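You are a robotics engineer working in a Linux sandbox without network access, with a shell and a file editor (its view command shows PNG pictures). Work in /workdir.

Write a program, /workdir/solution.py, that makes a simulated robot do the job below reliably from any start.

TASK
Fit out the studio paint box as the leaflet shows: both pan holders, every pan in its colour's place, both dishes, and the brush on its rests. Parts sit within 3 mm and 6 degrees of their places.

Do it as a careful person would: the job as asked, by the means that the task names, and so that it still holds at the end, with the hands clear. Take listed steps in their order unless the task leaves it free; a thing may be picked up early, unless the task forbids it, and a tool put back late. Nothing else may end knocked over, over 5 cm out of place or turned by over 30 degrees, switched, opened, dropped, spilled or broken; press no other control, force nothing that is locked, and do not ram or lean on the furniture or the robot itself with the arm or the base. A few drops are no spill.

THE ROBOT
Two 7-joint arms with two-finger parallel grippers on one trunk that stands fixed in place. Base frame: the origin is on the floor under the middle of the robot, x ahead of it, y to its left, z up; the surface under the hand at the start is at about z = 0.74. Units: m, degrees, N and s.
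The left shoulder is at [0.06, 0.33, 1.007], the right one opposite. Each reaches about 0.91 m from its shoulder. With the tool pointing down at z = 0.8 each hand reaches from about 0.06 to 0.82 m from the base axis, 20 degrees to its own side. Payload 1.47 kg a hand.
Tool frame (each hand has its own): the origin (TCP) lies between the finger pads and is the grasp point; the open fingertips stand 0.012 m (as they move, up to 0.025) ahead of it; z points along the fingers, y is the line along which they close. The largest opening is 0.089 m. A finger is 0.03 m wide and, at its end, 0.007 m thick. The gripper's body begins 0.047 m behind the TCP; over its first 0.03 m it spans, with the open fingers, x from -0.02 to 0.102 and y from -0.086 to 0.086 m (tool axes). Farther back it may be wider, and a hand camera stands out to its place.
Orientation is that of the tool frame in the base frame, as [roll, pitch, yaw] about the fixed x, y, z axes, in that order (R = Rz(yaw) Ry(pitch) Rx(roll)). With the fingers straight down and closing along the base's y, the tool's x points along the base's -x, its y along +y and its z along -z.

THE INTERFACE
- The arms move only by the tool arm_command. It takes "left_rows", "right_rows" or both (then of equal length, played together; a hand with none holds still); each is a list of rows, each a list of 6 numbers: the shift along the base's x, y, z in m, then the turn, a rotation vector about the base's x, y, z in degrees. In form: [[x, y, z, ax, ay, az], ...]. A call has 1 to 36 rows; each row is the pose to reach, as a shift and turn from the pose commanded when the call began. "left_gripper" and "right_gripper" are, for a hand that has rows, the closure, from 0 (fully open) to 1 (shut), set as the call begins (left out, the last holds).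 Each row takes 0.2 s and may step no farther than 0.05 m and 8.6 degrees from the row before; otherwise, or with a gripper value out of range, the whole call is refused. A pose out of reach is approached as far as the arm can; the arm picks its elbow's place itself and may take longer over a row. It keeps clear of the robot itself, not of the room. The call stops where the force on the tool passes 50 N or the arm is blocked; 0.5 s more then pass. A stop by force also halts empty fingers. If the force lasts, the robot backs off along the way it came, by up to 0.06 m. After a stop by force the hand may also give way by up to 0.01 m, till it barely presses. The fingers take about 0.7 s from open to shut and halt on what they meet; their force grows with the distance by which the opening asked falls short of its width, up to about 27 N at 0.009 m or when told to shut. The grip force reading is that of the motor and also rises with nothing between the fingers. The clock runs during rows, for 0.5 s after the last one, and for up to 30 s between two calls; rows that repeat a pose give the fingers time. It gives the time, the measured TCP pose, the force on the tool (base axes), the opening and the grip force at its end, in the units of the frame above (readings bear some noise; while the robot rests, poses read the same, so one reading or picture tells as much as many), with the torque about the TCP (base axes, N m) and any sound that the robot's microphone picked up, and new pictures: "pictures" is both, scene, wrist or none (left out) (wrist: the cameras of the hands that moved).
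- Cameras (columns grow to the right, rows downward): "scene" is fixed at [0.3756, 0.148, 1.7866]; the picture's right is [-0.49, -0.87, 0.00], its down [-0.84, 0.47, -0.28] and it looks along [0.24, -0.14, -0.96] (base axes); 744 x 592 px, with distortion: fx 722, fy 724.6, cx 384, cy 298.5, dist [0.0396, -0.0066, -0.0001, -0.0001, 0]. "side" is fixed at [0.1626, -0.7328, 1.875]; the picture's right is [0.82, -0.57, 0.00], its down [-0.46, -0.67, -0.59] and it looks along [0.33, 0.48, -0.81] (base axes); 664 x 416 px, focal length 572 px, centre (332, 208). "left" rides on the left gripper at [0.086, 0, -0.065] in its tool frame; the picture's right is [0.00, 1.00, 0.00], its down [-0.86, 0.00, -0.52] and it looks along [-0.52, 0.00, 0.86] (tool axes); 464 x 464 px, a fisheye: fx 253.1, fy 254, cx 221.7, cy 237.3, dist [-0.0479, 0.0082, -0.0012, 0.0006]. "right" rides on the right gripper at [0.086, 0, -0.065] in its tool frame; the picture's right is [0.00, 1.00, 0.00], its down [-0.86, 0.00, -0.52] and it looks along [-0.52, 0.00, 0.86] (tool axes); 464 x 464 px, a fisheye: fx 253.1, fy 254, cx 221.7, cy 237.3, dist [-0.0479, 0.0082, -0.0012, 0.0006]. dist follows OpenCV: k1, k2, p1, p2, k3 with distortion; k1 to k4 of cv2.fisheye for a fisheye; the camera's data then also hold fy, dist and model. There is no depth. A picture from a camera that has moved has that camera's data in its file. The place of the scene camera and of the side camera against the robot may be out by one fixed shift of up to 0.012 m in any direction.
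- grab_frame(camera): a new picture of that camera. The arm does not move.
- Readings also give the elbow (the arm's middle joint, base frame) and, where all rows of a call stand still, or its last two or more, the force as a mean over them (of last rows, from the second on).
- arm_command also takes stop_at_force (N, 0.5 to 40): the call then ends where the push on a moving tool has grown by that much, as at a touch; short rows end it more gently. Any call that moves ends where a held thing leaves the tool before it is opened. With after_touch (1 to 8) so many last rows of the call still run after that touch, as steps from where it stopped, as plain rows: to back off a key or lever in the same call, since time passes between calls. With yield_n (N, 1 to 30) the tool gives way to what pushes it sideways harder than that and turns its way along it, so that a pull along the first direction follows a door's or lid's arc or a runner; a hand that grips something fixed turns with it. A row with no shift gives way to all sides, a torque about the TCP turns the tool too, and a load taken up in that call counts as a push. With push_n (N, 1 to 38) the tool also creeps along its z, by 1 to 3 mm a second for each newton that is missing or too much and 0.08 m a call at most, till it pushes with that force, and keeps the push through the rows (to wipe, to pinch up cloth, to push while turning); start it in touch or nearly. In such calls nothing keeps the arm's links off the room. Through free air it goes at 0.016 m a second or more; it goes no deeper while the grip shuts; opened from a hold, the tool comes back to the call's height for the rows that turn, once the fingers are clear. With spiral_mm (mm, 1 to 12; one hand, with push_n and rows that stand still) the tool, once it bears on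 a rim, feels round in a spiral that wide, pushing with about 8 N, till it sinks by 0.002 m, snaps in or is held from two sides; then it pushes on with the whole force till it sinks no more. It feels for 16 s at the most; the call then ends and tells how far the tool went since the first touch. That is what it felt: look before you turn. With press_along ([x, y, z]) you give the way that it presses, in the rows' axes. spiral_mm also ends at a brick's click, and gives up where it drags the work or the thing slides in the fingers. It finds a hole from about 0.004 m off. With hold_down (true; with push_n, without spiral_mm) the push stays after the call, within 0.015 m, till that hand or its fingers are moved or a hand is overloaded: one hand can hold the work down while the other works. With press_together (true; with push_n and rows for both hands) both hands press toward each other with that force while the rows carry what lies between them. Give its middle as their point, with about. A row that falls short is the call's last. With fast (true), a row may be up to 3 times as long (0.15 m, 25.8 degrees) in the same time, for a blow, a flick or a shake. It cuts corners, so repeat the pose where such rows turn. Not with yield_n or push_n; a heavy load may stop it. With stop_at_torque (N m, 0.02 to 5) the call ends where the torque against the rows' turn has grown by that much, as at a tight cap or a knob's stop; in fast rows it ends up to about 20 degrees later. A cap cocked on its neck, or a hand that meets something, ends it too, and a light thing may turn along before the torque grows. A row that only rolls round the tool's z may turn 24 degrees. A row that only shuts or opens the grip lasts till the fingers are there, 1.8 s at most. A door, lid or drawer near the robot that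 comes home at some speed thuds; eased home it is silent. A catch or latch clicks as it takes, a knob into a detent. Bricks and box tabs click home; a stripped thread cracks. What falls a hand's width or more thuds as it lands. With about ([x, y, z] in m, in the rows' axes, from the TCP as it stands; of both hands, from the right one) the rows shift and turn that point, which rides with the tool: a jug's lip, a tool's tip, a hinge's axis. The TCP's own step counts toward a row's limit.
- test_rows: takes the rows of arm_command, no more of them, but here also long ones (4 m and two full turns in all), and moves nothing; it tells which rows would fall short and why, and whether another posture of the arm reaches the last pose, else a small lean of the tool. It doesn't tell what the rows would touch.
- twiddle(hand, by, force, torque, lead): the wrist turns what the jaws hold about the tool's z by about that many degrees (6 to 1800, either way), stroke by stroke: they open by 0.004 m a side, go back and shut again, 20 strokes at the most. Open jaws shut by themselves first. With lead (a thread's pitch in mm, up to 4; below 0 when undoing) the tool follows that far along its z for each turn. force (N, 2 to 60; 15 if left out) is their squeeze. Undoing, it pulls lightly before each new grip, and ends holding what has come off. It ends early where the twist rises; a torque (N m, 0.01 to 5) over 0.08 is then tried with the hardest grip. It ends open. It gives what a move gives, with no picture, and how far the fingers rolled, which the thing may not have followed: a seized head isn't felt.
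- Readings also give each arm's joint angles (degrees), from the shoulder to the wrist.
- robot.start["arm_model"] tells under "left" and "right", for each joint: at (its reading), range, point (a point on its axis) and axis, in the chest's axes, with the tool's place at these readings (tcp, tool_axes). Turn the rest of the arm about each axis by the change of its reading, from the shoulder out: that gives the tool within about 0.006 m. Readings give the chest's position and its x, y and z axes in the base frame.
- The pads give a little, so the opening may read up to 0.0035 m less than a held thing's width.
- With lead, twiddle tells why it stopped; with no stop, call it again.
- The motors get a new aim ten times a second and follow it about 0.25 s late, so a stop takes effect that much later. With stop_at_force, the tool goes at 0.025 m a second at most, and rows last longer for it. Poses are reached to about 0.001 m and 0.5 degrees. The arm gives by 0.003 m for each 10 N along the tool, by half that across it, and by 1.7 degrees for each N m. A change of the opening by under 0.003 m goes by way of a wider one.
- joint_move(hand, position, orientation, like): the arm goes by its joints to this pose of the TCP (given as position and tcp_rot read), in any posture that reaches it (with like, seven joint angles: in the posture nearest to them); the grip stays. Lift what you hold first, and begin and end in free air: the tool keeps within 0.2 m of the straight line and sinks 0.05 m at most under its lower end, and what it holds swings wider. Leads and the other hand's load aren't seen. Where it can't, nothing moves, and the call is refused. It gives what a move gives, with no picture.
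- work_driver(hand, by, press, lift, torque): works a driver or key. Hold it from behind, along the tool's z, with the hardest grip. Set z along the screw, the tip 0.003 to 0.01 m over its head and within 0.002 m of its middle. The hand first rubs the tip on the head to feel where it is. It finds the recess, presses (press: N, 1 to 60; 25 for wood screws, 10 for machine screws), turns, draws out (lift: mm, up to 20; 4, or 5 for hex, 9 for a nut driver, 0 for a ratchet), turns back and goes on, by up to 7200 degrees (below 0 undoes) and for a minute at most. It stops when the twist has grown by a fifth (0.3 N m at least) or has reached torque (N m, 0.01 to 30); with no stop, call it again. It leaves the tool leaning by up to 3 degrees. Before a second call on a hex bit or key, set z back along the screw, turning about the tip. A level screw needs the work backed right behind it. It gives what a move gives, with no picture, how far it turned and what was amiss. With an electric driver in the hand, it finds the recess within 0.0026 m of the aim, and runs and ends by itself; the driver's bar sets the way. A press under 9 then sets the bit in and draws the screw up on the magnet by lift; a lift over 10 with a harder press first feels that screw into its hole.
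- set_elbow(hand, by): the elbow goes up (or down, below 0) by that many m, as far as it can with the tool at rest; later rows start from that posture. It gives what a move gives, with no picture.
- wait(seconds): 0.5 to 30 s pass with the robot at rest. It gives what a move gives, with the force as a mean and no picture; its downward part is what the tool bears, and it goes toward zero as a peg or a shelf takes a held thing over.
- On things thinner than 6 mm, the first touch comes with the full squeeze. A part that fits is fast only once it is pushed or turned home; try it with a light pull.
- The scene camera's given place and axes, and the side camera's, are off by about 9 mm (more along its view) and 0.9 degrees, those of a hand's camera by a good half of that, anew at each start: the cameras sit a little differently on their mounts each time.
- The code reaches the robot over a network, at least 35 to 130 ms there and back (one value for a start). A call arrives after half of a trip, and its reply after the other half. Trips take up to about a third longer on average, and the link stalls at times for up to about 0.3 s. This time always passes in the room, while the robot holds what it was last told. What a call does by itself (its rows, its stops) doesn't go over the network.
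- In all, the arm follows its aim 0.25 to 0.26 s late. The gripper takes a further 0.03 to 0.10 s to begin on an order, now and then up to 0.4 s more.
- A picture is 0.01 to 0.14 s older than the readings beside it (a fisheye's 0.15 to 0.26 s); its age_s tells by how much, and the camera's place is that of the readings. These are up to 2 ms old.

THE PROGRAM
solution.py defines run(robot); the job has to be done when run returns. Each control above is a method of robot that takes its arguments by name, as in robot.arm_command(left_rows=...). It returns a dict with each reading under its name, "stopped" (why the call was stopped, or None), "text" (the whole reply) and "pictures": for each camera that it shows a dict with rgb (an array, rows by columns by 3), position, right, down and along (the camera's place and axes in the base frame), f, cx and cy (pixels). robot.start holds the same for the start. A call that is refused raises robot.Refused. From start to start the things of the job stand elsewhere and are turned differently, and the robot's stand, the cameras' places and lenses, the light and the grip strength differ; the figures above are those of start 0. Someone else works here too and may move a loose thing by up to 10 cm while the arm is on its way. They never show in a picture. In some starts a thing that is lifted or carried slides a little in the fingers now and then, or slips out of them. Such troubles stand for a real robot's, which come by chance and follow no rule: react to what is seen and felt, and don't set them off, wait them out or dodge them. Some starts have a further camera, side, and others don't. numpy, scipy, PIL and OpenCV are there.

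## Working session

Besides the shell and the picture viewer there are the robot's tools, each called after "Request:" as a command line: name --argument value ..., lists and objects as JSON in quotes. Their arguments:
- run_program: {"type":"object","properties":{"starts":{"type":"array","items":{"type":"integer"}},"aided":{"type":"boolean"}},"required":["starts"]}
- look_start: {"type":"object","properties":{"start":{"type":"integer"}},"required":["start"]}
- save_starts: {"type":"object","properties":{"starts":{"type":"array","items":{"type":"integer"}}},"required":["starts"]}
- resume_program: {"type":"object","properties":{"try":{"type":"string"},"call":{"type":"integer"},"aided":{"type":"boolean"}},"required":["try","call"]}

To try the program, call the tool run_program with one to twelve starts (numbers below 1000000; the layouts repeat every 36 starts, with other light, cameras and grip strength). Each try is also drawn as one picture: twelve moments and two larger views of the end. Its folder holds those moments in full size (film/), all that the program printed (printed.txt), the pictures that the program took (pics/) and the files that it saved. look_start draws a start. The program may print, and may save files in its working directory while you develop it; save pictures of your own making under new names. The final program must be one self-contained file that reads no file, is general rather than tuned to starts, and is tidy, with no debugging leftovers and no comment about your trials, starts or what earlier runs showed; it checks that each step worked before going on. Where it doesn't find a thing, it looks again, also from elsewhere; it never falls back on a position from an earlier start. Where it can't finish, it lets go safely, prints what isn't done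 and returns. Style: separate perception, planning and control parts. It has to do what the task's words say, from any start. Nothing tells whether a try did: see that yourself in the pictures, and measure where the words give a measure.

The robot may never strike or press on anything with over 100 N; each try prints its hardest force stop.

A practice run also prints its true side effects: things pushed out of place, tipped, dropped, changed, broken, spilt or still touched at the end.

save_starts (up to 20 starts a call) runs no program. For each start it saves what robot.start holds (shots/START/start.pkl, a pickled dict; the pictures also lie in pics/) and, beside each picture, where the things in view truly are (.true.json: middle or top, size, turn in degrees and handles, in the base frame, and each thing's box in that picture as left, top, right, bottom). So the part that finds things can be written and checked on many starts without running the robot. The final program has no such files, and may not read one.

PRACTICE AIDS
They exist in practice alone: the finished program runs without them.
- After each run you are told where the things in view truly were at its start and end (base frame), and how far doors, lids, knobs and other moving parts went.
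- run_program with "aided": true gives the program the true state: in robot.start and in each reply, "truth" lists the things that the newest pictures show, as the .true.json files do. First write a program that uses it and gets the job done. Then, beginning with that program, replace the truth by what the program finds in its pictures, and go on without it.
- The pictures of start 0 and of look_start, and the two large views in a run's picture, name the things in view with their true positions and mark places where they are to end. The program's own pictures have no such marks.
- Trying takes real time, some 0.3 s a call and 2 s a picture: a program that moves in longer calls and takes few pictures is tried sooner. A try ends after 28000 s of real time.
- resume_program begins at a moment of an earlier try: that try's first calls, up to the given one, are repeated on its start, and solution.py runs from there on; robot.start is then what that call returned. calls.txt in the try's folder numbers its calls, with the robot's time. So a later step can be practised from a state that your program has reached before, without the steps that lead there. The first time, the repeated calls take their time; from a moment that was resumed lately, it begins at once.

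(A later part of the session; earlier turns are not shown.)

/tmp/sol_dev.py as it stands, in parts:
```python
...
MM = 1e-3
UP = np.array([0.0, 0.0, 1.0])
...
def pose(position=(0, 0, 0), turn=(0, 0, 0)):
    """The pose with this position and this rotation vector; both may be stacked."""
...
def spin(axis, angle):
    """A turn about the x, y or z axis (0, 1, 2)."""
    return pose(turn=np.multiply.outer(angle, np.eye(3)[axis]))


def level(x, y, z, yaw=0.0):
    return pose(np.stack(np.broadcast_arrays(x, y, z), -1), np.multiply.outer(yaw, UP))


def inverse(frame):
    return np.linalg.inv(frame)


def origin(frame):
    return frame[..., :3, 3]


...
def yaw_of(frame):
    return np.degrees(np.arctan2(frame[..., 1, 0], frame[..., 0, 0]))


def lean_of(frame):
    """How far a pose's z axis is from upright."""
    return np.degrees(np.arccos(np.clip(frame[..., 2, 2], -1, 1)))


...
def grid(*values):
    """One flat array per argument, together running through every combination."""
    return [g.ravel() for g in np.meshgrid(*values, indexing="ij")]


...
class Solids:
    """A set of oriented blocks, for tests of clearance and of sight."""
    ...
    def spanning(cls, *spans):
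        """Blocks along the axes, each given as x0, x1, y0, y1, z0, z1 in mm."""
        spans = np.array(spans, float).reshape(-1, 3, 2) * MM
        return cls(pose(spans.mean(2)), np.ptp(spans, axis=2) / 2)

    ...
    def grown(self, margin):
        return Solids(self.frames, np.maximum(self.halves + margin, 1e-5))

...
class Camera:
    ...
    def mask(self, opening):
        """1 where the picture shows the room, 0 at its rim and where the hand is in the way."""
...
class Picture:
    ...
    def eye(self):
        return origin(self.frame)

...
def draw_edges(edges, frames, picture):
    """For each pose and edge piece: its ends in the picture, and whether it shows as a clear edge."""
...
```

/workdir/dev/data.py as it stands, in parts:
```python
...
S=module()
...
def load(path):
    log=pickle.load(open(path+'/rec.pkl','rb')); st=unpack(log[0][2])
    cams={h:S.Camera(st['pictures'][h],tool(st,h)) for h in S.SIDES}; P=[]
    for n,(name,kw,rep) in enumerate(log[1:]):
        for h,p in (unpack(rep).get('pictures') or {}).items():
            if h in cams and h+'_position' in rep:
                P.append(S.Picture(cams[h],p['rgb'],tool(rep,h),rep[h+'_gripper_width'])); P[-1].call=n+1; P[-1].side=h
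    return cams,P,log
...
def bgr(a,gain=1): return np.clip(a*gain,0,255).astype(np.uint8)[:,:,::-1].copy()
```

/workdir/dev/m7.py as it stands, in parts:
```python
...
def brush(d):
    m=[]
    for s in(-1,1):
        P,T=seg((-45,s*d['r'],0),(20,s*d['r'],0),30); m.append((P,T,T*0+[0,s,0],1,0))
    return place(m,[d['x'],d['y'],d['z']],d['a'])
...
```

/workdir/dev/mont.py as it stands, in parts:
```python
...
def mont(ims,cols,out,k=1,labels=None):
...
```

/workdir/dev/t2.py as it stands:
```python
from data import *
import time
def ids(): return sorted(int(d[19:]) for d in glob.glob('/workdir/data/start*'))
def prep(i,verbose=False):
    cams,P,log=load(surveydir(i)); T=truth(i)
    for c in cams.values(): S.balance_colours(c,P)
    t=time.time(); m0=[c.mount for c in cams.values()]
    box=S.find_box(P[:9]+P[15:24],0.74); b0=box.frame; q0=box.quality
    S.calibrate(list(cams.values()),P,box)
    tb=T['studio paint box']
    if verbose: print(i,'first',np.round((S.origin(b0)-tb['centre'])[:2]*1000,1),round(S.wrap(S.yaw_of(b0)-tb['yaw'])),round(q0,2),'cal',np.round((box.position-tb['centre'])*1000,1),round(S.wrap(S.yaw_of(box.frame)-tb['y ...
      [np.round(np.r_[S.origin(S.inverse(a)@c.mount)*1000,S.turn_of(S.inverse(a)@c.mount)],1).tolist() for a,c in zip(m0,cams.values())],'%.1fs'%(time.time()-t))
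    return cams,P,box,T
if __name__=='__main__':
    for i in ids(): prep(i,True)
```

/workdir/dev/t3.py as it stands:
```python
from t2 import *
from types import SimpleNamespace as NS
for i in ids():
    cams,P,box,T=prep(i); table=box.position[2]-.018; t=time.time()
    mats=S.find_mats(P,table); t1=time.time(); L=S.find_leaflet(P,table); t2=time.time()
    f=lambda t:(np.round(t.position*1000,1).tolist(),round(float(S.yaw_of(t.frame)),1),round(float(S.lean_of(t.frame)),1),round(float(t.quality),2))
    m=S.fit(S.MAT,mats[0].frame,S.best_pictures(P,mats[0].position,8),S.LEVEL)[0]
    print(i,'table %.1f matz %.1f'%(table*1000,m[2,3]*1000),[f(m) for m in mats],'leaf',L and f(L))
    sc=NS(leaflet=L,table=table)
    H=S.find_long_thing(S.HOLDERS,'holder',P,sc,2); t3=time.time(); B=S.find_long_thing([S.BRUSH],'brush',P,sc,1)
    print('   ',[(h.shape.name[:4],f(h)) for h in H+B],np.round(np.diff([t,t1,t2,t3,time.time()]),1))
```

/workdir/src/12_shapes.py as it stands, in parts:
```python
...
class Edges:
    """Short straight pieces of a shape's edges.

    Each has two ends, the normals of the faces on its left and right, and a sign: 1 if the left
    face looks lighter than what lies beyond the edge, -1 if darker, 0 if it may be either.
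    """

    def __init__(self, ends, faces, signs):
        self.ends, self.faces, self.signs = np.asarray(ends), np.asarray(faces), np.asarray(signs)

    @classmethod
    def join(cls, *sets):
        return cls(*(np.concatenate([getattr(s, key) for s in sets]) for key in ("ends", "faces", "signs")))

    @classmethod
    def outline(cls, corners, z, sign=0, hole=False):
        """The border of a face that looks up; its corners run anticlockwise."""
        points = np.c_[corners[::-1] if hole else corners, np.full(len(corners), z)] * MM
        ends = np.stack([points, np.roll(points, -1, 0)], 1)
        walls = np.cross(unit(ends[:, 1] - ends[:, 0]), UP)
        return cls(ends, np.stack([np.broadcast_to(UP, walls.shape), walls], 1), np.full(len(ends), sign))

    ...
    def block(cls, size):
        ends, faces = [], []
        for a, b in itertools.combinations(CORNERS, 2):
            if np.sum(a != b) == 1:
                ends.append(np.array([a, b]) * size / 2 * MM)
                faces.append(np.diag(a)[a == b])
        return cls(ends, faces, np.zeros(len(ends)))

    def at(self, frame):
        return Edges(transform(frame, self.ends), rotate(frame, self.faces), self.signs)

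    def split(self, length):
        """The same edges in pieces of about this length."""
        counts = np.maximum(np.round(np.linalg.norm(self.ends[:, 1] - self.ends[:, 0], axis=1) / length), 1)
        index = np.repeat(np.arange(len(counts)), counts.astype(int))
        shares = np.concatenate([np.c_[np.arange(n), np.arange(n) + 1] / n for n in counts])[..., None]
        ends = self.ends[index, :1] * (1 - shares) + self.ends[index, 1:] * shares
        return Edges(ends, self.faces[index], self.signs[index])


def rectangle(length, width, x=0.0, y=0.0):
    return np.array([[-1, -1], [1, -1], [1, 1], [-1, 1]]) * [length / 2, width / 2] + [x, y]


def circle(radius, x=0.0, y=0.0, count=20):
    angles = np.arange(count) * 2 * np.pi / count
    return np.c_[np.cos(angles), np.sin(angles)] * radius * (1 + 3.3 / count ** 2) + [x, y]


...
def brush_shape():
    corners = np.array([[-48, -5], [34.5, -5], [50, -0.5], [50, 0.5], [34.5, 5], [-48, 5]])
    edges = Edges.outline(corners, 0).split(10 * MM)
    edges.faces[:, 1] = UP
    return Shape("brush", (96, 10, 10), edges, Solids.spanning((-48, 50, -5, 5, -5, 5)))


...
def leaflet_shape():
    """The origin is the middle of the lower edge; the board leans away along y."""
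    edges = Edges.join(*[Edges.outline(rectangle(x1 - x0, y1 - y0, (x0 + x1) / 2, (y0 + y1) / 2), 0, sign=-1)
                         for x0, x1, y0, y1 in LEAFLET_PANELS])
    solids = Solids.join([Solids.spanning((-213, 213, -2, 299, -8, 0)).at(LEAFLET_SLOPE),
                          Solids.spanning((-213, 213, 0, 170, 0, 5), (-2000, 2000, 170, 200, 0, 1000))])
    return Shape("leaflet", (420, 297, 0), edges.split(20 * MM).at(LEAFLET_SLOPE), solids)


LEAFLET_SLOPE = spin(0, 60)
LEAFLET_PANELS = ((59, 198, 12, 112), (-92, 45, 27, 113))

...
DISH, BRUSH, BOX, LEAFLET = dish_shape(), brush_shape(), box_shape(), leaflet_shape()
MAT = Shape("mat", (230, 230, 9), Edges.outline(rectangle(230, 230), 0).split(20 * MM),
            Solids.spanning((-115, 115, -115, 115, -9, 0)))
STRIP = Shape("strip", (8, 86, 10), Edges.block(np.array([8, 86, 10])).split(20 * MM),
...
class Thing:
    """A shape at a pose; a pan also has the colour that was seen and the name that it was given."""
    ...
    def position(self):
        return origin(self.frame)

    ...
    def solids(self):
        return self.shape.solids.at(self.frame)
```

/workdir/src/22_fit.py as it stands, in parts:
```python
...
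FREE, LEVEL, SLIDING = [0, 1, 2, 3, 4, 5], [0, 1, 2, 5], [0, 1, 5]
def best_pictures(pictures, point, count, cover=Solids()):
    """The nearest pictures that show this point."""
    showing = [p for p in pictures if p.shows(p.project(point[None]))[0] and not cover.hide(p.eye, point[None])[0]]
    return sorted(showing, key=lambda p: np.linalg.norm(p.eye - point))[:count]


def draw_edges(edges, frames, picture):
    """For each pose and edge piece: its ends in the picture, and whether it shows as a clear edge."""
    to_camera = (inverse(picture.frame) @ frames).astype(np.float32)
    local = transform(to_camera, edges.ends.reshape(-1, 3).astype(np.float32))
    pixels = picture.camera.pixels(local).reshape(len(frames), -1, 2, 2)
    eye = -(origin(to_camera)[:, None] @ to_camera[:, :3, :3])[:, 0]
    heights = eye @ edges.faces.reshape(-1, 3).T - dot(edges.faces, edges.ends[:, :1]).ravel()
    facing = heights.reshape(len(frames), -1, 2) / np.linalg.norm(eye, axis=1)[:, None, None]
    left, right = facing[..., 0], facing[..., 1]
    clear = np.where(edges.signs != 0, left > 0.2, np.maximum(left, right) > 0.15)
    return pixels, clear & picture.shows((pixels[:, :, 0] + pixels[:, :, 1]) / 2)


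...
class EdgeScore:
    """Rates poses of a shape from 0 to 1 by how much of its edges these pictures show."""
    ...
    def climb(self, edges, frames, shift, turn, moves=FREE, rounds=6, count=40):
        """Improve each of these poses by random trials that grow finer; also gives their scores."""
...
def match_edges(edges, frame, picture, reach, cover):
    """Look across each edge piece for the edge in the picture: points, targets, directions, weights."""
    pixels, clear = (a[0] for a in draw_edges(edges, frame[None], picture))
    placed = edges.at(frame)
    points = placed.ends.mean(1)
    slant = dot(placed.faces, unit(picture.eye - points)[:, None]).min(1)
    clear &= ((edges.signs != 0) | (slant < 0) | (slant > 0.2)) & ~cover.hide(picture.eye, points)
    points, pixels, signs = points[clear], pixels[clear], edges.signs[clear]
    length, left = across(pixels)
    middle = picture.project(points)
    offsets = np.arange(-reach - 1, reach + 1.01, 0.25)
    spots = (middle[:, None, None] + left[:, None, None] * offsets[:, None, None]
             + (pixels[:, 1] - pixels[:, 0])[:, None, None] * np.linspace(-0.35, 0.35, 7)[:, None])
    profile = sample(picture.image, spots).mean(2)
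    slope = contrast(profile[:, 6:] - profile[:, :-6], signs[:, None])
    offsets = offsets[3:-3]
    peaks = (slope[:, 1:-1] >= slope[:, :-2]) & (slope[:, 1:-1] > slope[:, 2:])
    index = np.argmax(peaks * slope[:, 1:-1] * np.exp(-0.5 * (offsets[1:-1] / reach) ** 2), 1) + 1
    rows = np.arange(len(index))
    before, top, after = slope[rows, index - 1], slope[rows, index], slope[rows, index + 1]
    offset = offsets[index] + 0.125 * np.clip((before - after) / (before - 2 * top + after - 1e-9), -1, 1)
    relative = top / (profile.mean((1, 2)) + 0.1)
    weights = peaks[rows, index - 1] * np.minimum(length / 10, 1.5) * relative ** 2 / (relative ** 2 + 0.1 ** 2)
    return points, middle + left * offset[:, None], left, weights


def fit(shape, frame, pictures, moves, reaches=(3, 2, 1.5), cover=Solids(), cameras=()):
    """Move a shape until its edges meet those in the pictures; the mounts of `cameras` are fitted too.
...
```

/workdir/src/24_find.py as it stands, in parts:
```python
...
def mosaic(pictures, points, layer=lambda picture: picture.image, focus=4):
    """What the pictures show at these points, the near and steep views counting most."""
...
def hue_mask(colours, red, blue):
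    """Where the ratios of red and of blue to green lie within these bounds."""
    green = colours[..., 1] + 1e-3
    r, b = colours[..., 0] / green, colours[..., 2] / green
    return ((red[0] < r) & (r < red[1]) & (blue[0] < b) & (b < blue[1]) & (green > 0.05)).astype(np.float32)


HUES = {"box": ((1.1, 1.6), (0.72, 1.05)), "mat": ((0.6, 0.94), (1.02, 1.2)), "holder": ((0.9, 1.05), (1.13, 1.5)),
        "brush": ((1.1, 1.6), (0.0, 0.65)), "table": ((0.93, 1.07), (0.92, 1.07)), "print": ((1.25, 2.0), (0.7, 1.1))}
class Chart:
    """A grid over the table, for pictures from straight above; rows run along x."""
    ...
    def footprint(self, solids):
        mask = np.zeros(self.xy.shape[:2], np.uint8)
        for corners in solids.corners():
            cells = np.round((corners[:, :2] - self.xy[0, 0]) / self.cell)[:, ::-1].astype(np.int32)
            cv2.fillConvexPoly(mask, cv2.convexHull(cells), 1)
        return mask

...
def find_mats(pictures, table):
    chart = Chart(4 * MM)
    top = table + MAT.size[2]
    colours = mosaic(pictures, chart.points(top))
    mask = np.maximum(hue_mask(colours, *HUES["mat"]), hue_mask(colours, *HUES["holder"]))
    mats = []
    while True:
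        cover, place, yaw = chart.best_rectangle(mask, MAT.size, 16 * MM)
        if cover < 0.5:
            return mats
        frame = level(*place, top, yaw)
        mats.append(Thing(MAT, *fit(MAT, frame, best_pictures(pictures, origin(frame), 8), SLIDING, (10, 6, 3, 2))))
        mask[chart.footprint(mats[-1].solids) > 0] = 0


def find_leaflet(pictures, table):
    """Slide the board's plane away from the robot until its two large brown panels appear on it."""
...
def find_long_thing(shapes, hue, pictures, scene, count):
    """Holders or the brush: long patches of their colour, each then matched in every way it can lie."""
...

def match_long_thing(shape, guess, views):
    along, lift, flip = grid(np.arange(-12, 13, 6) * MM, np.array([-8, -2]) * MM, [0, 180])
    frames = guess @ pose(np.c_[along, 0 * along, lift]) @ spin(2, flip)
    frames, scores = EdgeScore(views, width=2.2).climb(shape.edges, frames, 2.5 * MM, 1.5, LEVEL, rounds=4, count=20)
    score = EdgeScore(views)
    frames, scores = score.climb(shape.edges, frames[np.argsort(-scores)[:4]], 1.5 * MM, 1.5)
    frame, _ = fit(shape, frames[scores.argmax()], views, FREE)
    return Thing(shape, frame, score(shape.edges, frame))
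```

View /workdir/v/a.png

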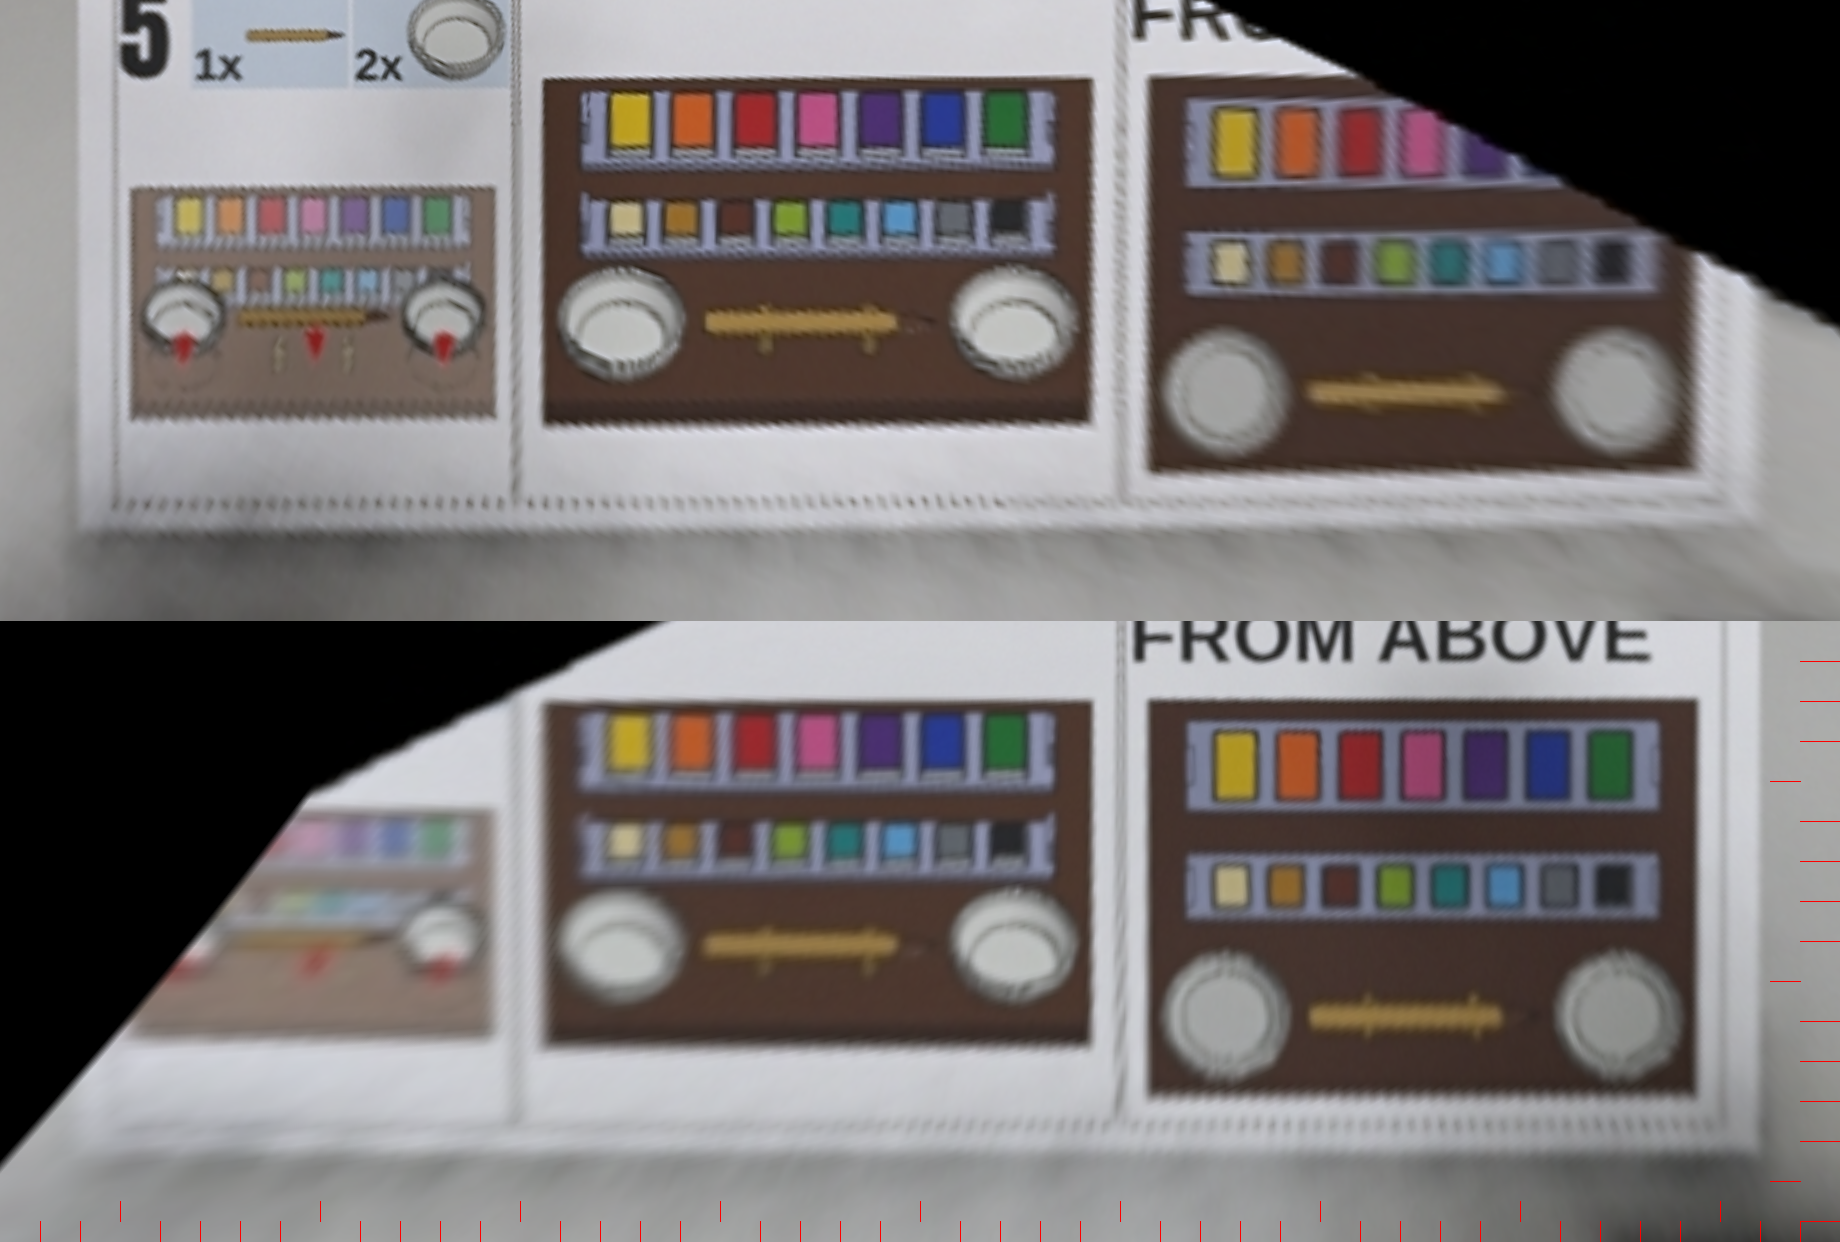

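```bash
cd /workdir; python3 - <<'E'
p='src/12_shapes.py'; s=open(p).read()
s=s.replace('LEAFLET_PANELS = ((59, 198, 12, 112), (-92, 45, 27, 113))','LEAFLET_PANELS = ((57, 194.3, 21.3, 120.3), (-94, 43, 33.7, 120.3))')
s=s.replace('(-213, 213, -2, 299, -8, 0)','(-211, 211, 6, 306, -8, 0)').replace('(-213, 213, 0, 170, 0, 5), (-2000, 2000, 170, 200, 0, 1000)','(-211, 211, 5, 175, 0, 5), (-2000, 2000, 175, 200, 0, 1000)')
s=s.replace('''    looks lighter''','''XX''')
s=s.replace('''face looks lighter than what lies beyond the edge, -1 if darker, 0 if it may be either.
    """

    def __init__(self, ends, faces, signs):
        self.ends, self.faces, self.signs = np.asarray(ends), np.asarray(faces), np.asarray(signs)
''','''face looks lighter than what lies beyond the edge, -1 if darker, 0 if it may be either.
    The edges of a `turned` shape are its outline, which faces the eye from any side of its x axis.
    """

    def __init__(self, ends, faces, signs, turned=False):
        self.ends, self.faces, self.signs = np.asarray(ends), np.asarray(faces), np.asarray(signs)
        self.turned = turned
''')
s=s.replace('return Edges(ends, self.faces[index], self.signs[index])','''return Edges(ends, self.faces[index], self.signs[index], self.turned)

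    def facing(self, frames, eye):
        """The poses at which to draw these edges for an eye."""
        if not self.turned:
            return frames
        sight = ((eye - origin(frames))[..., None, :] @ frames[..., :3, :3])[..., 0, :]
        return frames @ spin(0, np.degrees(np.arctan2(-sight[..., 1], sight[..., 2])))''')
s=s.replace("    edges.faces[:, 1] = UP\n","    edges.faces[:, 1], edges.turned = UP, True\n")
s=s.replace('Edges.outline(rectangle(230, 230), 0).split(20 * MM)','Edges.block(np.array([230, 230, 9])).split(20 * MM)').replace('(-115, 115, -115, 115, -9, 0)','(-115, 115, -115, 115, -4.5, 4.5)')
open(p,'w').write(s)
p='src/22_fit.py'; s=open(p).read()
s=s.replace('inverse(picture.frame) @ frames)','inverse(picture.frame) @ edges.facing(frames, picture.eye))').replace('placed = edges.at(frame)','placed = edges.at(edges.facing(frame, picture.eye))')
open(p,'w').write(s)
p='src/24_find.py'; s=open(p).read()
a=s.index('        frame = level(*place, top, yaw)\n        mats.append'); b=s.index('        mask[chart.footprint(mats')
s=s[:a]+'''        guess = level(*place, top - MAT.size[2] / 2, yaw)
        views = best_pictures(pictures, origin(guess), 8)
        frames, _ = EdgeScore(views, width=2.5).climb(MAT.edges, guess[None], 5 * MM, 2, SLIDING, count=100)
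        mats.append(Thing(MAT, *fit(MAT, frames[0], views, SLIDING)))
'''+s[b:]
a=s.index('def match_long_thing')
s=s[:a]+'''def match_long_thing(shape, guess, views):
    along, aside, lift, flip = grid(np.arange(-12, 13, 4) * MM, np.arange(-9, 10, 3) * MM, np.arange(-14, 9, 3.5) * MM,
                                    [0, 180] if shape is BRUSH else [0])
    frames = guess @ pose(np.c_[along, aside, lift]) @ spin(2, flip)
    rough, fine = EdgeScore(views, width=2.2), EdgeScore(views)
    frames = frames[np.argsort(-rough(shape.edges, frames))[:8]]
    frames, _ = rough.climb(shape.edges, frames, 2 * MM, 1.5, rounds=3, count=25)
    frames, scores = fine.climb(shape.edges, frames, 1 * MM, 0.8, rounds=3, count=25)
    frame, _ = fit(shape, frames[scores.argmax()], views, FREE)
    return Thing(shape, shape.edges.facing(frame, origin(frame) + UP), fine(shape.edges, frame))


'''
open(p,'w').write(s)
E
cd dev; sed -i 's/matz %.1f/mat %.1f/' t3.py; python3 t3.py
```

```text
0 table 738.8 mat 743.8 [([690.3, 212.6, 743.3], 89.9, 0.0, 0.73), ([690.3, -312.0, 743.3], 90.1, 0.0, 0.85)] leaf ([830.1, -50.1, 738.8], -90.0, 0.0, 1.0)
    [('half', ([789.9, 212.4, 762.2], 90.0, 1.5, 0.7)), ('full', ([728.1, 212.3, 762.4], 90.0, 0.2, 0.74)), ('brus', ([782.2, -311.9, 760.2], -91.2, 3.3, 0.69))] [0.9 0.6 2.9 2. ]
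3 table 739.2 mat 744.2 [([639.9, 262.5, 743.7], -0.0, 0.0, 0.76), ([650.9, -280.0, 743.7], 88.9, 0.0, 0.81)] leaf ([779.9, 0.1, 739.2], -90.0, 0.0, 1.0)
    [('half', ([739.9, 262.4, 762.5], 90.1, 0.8, 0.76)), ('full', ([677.8, 262.3, 762.7], 90.0, 0.4, 0.74)), ('brus', ([742.6, -280.1, 760.0], -91.5, 1.4, 0.74))] [1.  0.6 2.9 2.1]
4 table 738.9 mat 744.2 [([690.4, 212.4, 743.4], 0.0, 0.0, 0.66), ([690.3, -311.5, 743.4], 0.0, 0.0, 0.86)] leaf ([829.6, -50.1, 738.9], -89.9, 0.0, 1.0)
    [('half', ([790.3, 212.3, 762.3], 90.1, 5.0, 0.71)), ('full', ([728.1, 212.4, 762.4], 90.0, 0.1, 0.71)), ('brus', ([781.7, -311.6, 761.3], -90.0, 2.5, 0.75))] [0.9 0.6 2.8 2. ]
6 table 739.1 mat 744.5 [([640.1, 262.6, 743.6], -0.0, 0.0, 0.74), ([626.9, -269.2, 743.6], 89.6, 0.0, 0.8)] leaf ([779.9, 0.2, 739.1], -90.0, 0.0, 1.0)
    [('half', ([739.8, 262.4, 762.6], 90.1, 0.8, 0.74)), ('full', ([677.9, 262.2, 762.5], 90.0, 0.3, 0.71)), ('brus', ([719.0, -270.0, 761.7], -91.3, 3.0, 0.69))] [1.  0.7 3.  2. ]
7 table 738.7 mat 744.0 [([689.9, 312.6, 743.2], 90.1, 0.0, 0.76), ([690.2, -212.0, 743.2], 90.0, 0.0, 0.84)] leaf ([829.8, 50.1, 738.7], -89.9, 0.0, 1.0)
    [('half', ([790.0, 312.5, 762.1], 90.0, 1.1, 0.74)), ('full', ([727.9, 312.3, 761.8], 90.0, 0.2, 0.73)), ('brus', ([783.6, -212.8, 760.1], -91.0, 4.5, 0.69))] [1.  0.7 3.  2. ]
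8 table 739.3 mat 744.5 [([640.1, 362.8, 743.8], 0.0, 0.0, 0.8), ([640.2, -162.3, 743.8], 0.0, 0.0, 0.83)] leaf ([779.6, 99.8, 739.3], -90.0, 0.0, 0.84)
    [('half', ([739.9, 362.0, 762.7], 90.0, 1.0, 0.72)), ('full', ([677.9, 362.1, 762.7], 90.0, 0.4, 0.69)), ('brus', ([731.7, -162.0, 760.9], -89.8, 0.7, 0.77))] [1.  0.7 3.  2. ]
9 table 738.7 mat 743.5 [([640.2, 212.4, 743.2], -0.0, 0.0, 0.81), ([640.3, -312.1, 743.2], 0.1, 0.0, 0.8)] leaf ([779.9, -49.9, 738.7], -89.9, 0.0, 1.0)
    [('half', ([743.0, 212.4, 762.2], 88.6, 0.1, 0.77)), ('full', ([678.0, 212.3, 762.0], 90.0, 0.5, 0.73)), ('brus', ([731.9, -310.7, 759.4], -90.1, 1.2, 0.75))] [0.9 0.6 2.8 2. ]
11 table 739.2 mat 744.2 [([689.9, 212.8, 743.7], -0.0, 0.0, 0.74), ([690.3, -312.2, 743.7], 90.1, 0.0, 0.83)] leaf ([820.5, -62.7, 739.2], -90.1, 0.0, 0.99)
    [('half', ([790.2, 212.5, 762.9], 90.1, 1.9, 0.72)), ('full', ([728.0, 212.5, 762.6], 90.0, 0.4, 0.73)), ('brus', ([781.4, -311.2, 765.0], -90.2, 2.5, 0.7))] [1.  0.7 3.  2.1]
14 table 739.1 mat 743.9 [([690.1, 212.7, 743.6], -0.0, 0.0, 0.78), ([690.2, -312.5, 743.6], 90.0, 0.0, 0.82)] leaf ([829.9, -49.9, 739.1], -89.9, 0.0, 1.0)
    [('half', ([790.0, 211.8, 762.4], 89.9, 0.3, 0.7)), ('full', ([728.1, 212.0, 762.6], 89.9, 0.2, 0.73)), ('brus', ([782.3, -312.3, 764.9], -91.9, 1.4, 0.71))] [0.9 0.6 3.1 2. ]
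16 table 739.1 mat 744.3 [([690.0, 162.7, 743.6], 90.0, 0.0, 0.71), ([693.9, -371.3, 743.6], 89.1, 0.0, 0.84)] leaf ([829.9, -100.0, 739.1], -89.9, 0.0, 1.0)
    [('half', ([790.0, 162.4, 762.9], 90.0, 1.1, 0.7)), ('full', ([727.9, 162.3, 762.5], 90.0, 0.3, 0.73)), ('brus', ([785.5, -372.4, 757.5], -90.3, 6.7, 0.74))] [1.  0.7 2.7 1.7]
19 table 738.7 mat 743.4 [([640.1, 362.6, 743.2], 0.0, 0.0, 0.82), ([639.9, -162.4, 743.2], 0.1, 0.0, 0.83)] leaf ([778.8, 95.1, 738.7], -91.2, 0.0, 1.0)
    [('half', ([739.7, 362.4, 762.1], 90.0, 0.4, 0.69)), ('full', ([677.6, 362.6, 762.2], 89.8, 0.4, 0.66)), ('brus', ([731.9, -162.3, 759.2], -89.7, 1.3, 0.74))] [0.9 0.6 2.8 1.9]
21 table 738.9 mat 744.0 [([640.0, -262.3, 743.4], -0.0, 0.0, 0.82), ([640.2, 262.4, 743.4], -0.0, 0.0, 0.7)] leaf ([779.9, 0.0, 738.9], -90.0, 0.0, 0.99)
    [('half', ([739.9, 262.3, 762.7], 90.0, 0.2, 0.68)), ('full', ([678.0, 262.2, 762.7], 90.0, 0.2, 0.66)), ('brus', ([731.7, -261.9, 760.2], -89.9, 1.0, 0.75))] [0.9 0.5 2.8 1.9]
22 table 739.0 mat 744.1 [([640.1, 262.5, 743.5], 0.0, 0.0, 0.74), ([640.4, -261.8, 743.5], 0.1, 0.0, 0.81)] leaf ([780.1, 0.3, 739.0], -89.9, 0.0, 0.99)
    [('half', ([740.0, 262.4, 762.5], 90.1, 0.7, 0.73)), ('full', ([678.0, 262.4, 762.4], 90.0, 0.5, 0.7)), ('brus', ([732.1, -262.0, 760.4], -89.9, 1.8, 0.75))] [0.9 0.6 2.8 1.8]
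26 table 738.9 mat 743.8 [([639.8, 212.9, 743.4], 0.0, 0.0, 0.77), ([640.4, -312.1, 743.4], 0.0, 0.0, 0.84)] leaf ([779.9, -49.8, 738.9], -89.9, 0.0, 1.0)
    [('half', ([739.9, 212.4, 762.1], 90.0, 0.3, 0.75)), ('full', ([677.8, 212.5, 762.2], 90.1, 0.2, 0.74)), ('brus', ([732.3, -310.1, 759.7], -89.4, 0.0, 0.76))] [0.9 0.6 2.8 1.9]
29 table 739.2 mat 744.3 [([639.9, 212.6, 743.7], 0.0, 0.0, 0.74), ([640.3, -312.0, 743.7], 0.0, 0.0, 0.88)] leaf ([779.8, -49.9, 739.2], -89.9, 0.0, 1.0)
    [('half', ([739.6, 212.2, 763.0], 90.1, 0.5, 0.71)), ('full', ([677.3, 212.4, 763.0], 89.7, 0.3, 0.7)), ('brus', ([732.1, -311.0, 760.0], -89.8, 0.6, 0.75))] [0.9 0.6 2.9 1.9]
```

```bash
cd /workdir; sed -i 's/edges = Edges.outline(corners, 0).split/edges = Edges.outline(corners, 0, sign=-1).split/' src/12_shapes.py
cat >> src/24_find.py <<'E'
def find_clutter(pictures, table, known):
    """Whatever else covers a wide patch of the table, or is no table at all, as low and high blocks."""
    chart = Chart(6 * MM)
    colours = mosaic(pictures, chart.points(table + 5 * MM))
    other = (hue_mask(colours, *HUES["table"]) == 0) & (chart.footprint(known.grown(8 * MM)) == 0)
    other = cv2.morphologyEx(other.astype(np.uint8), cv2.MORPH_CLOSE, np.ones((2, 2)))
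    other &= cv2.dilate(cv2.morphologyEx(other, cv2.MORPH_OPEN, np.ones((7, 7))), np.ones((7, 7)))
    spans = []
    for mask, height in ((other, 12), (cv2.erode(other, np.ones((5, 5))), 45)):
        for x, row in zip(chart.xy[::2, 0, 0] / MM, mask[::2]):
            ends = (np.flatnonzero(np.diff(np.r_[0, row, 0])) - 0.5) * chart.cell + chart.xy[0, 0, 1]
            spans += [(x - 6, x + 6, y0, y1, 0, height) for y0, y1 in ends.reshape(-1, 2) / MM]
    return Solids.spanning(*spans).at(level(0, 0, table))


E
cat > src/26_pans.py <<'E'
# ----------------------------------------------------------------------------------------------
# Perception: pans and dishes, found where edges show that nothing known explains
# ----------------------------------------------------------------------------------------------

def unexplained_edges(picture, known):
    image = np.log(cv2.GaussianBlur(picture.image, (0, 0), 1.0) + 0.1)
    slope = np.sqrt(sum(cv2.Sobel(image, -1, *way) ** 2 for way in ((1, 0), (0, 1))).mean(2)) / 8
    strength = np.clip((slope - 0.015) / 0.045, 0, 1)
    for thing in known:
        outline = Edges.join(*[Edges.block(2 * half / MM).at(frame).split(30 * MM)
                               for frame, half in zip(thing.shape.solids.frames, thing.shape.solids.halves)])
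        for edges in (thing.shape.edges, outline):
            pixels, _ = draw_edges(edges, thing.frame[None], picture)
            cv2.polylines(strength, np.round(pixels[0]).astype(np.int32), False, 0, 5)
    return strength[..., None].repeat(2, 2)


def find_blobs(pictures, scene, known):
    """Places at which something small seems to lie, the plainest first."""
    chart = Chart(2.5 * MM)
    points = np.stack([chart.points(scene.table + z * MM) for z in (8, 18, 28)])
    layers = mosaic(pictures, points, lambda p: unexplained_edges(p, known), focus=3)[..., 0].astype(np.float32)
    layers = np.array([cv2.GaussianBlur(layer, (0, 0), 7 * MM / chart.cell) for layer in layers])
    return layers


E
cat > dev/t5.py <<'E'
from t2 import *
from types import SimpleNamespace as NS
def big(i):
    f=f'/workdir/data/start{i}/big.pkl'
    cams,P,box,T=prep(i); table=box.position[2]-.018
    if os.path.exists(f):
        d=pickle.load(open(f,'rb'))
    else:
        mats=S.find_mats(P,table); L=S.find_leaflet(P,table); sc=NS(leaflet=L,table=table)
        H=S.find_long_thing(S.HOLDERS,'holder',P,sc,2); B=S.find_long_thing([S.BRUSH],'brush',P,sc,1)
        d=[(t.shape.name,t.frame) for t in mats+[L]+H+B]; pickle.dump(d,open(f,'wb'))
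    sh={s.name:s for s in (S.MAT,S.LEAFLET,S.BRUSH)+S.HOLDERS}; th=[S.Thing(sh[n],f) for n,f in d]
    mats,L,H,B=th[:2],th[2],th[3:5],th[5]
    mid=S.level(*((H[0].position+H[1].position)/2)[:2],table+.014,S.yaw_of(H[0].frame))
    stands=[S.Thing(S.STRIP,mid@S.pose([x,0,0])) for x in (-.06,.06)]+[S.Thing(S.CRADLE,S.level(*B.position[:2],table+.009,S.yaw_of(B.frame)))]
    sc=NS(table=table,box=box,mats=mats,leaflet=L,holders=H,brush=B,stands=stands)
    sc.clutter=S.find_clutter(P,table,S.Solids.join([t.solids for t in [box,L]+mats]))
    return P,sc,T
if __name__=='__main__':
    ims=[]
    for i in ids():
        P,sc,T=big(i); print(i,np.round(sc.brush.position*1000,1),round(S.yaw_of(sc.brush.frame),1),round(S.lean_of(sc.brush.frame),1),len(sc.clutter))
        if i in (9,6,19,4,29,26):
            t=time.time(); l=S.find_blobs(P,sc,[sc.box,sc.brush]+sc.mats+sc.holders+sc.stands); print(time.time()-t)
            im=bgr(np.repeat(l.max(0)[...,None],3,2)*400); ch=S.Chart(.0025)
            im[...,2]=np.maximum(im[...,2],ch.footprint(S.Solids.join([sc.clutter,sc.leaflet.solids]))*90)
            for t in T.values():
                if t['name'].endswith('pan'): cv2.circle(im,tuple(np.round((np.array(t['centre'][:2])-ch.xy[0,0])/.0025).astype(int)[::-1].tolist()),10,(0,255,0))
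            ims.append(im[::-1,::-1].copy())
    mont(ims,2,'/workdir/v/a.png',1.5)
E
cd dev; python3 t5.py
```

```text
0 [ 788.4 -307.3  742.4] -92.0 4.1 190
3 [ 745.4 -275.8  740.9] -91.4 0.3 160
4 [ 788.1 -308.7  742.8] -91.5 1.7 199
1.726653814315796
6 [ 725.4 -267.2  770.4] 90.2 1.5 162
1.7654125690460205
7 [ 788.7 -214.5  744.7] 89.3 6.6 196
8 [ 736.7 -163.7  764.1] -90.2 1.3 182
9 [ 733.9 -308.8  740.9] -90.7 0.9 166
1.8016176223754883
11 [ 788.8 -315.2  744.6] 90.4 0.9 223
14 [ 782.  -313.6  751.1] -89.7 4.2 176
16 [ 792.  -372.5  742.8] -91.9 0.1 201
19 [ 737.2 -152.6  766. ] 90.6 5.3 179
1.8257839679718018
21 [ 738.2 -265.2  770.8] -90.0 0.1 162
22 [ 734.6 -255.   740. ] -90.1 0.2 156
26 [ 738.1 -306.1  769.8] 90.6 1.2 170
1.7480783462524414
29 [ 738.  -317.5  769. ] -90.2 0.5 164
1.7207059860229492
```

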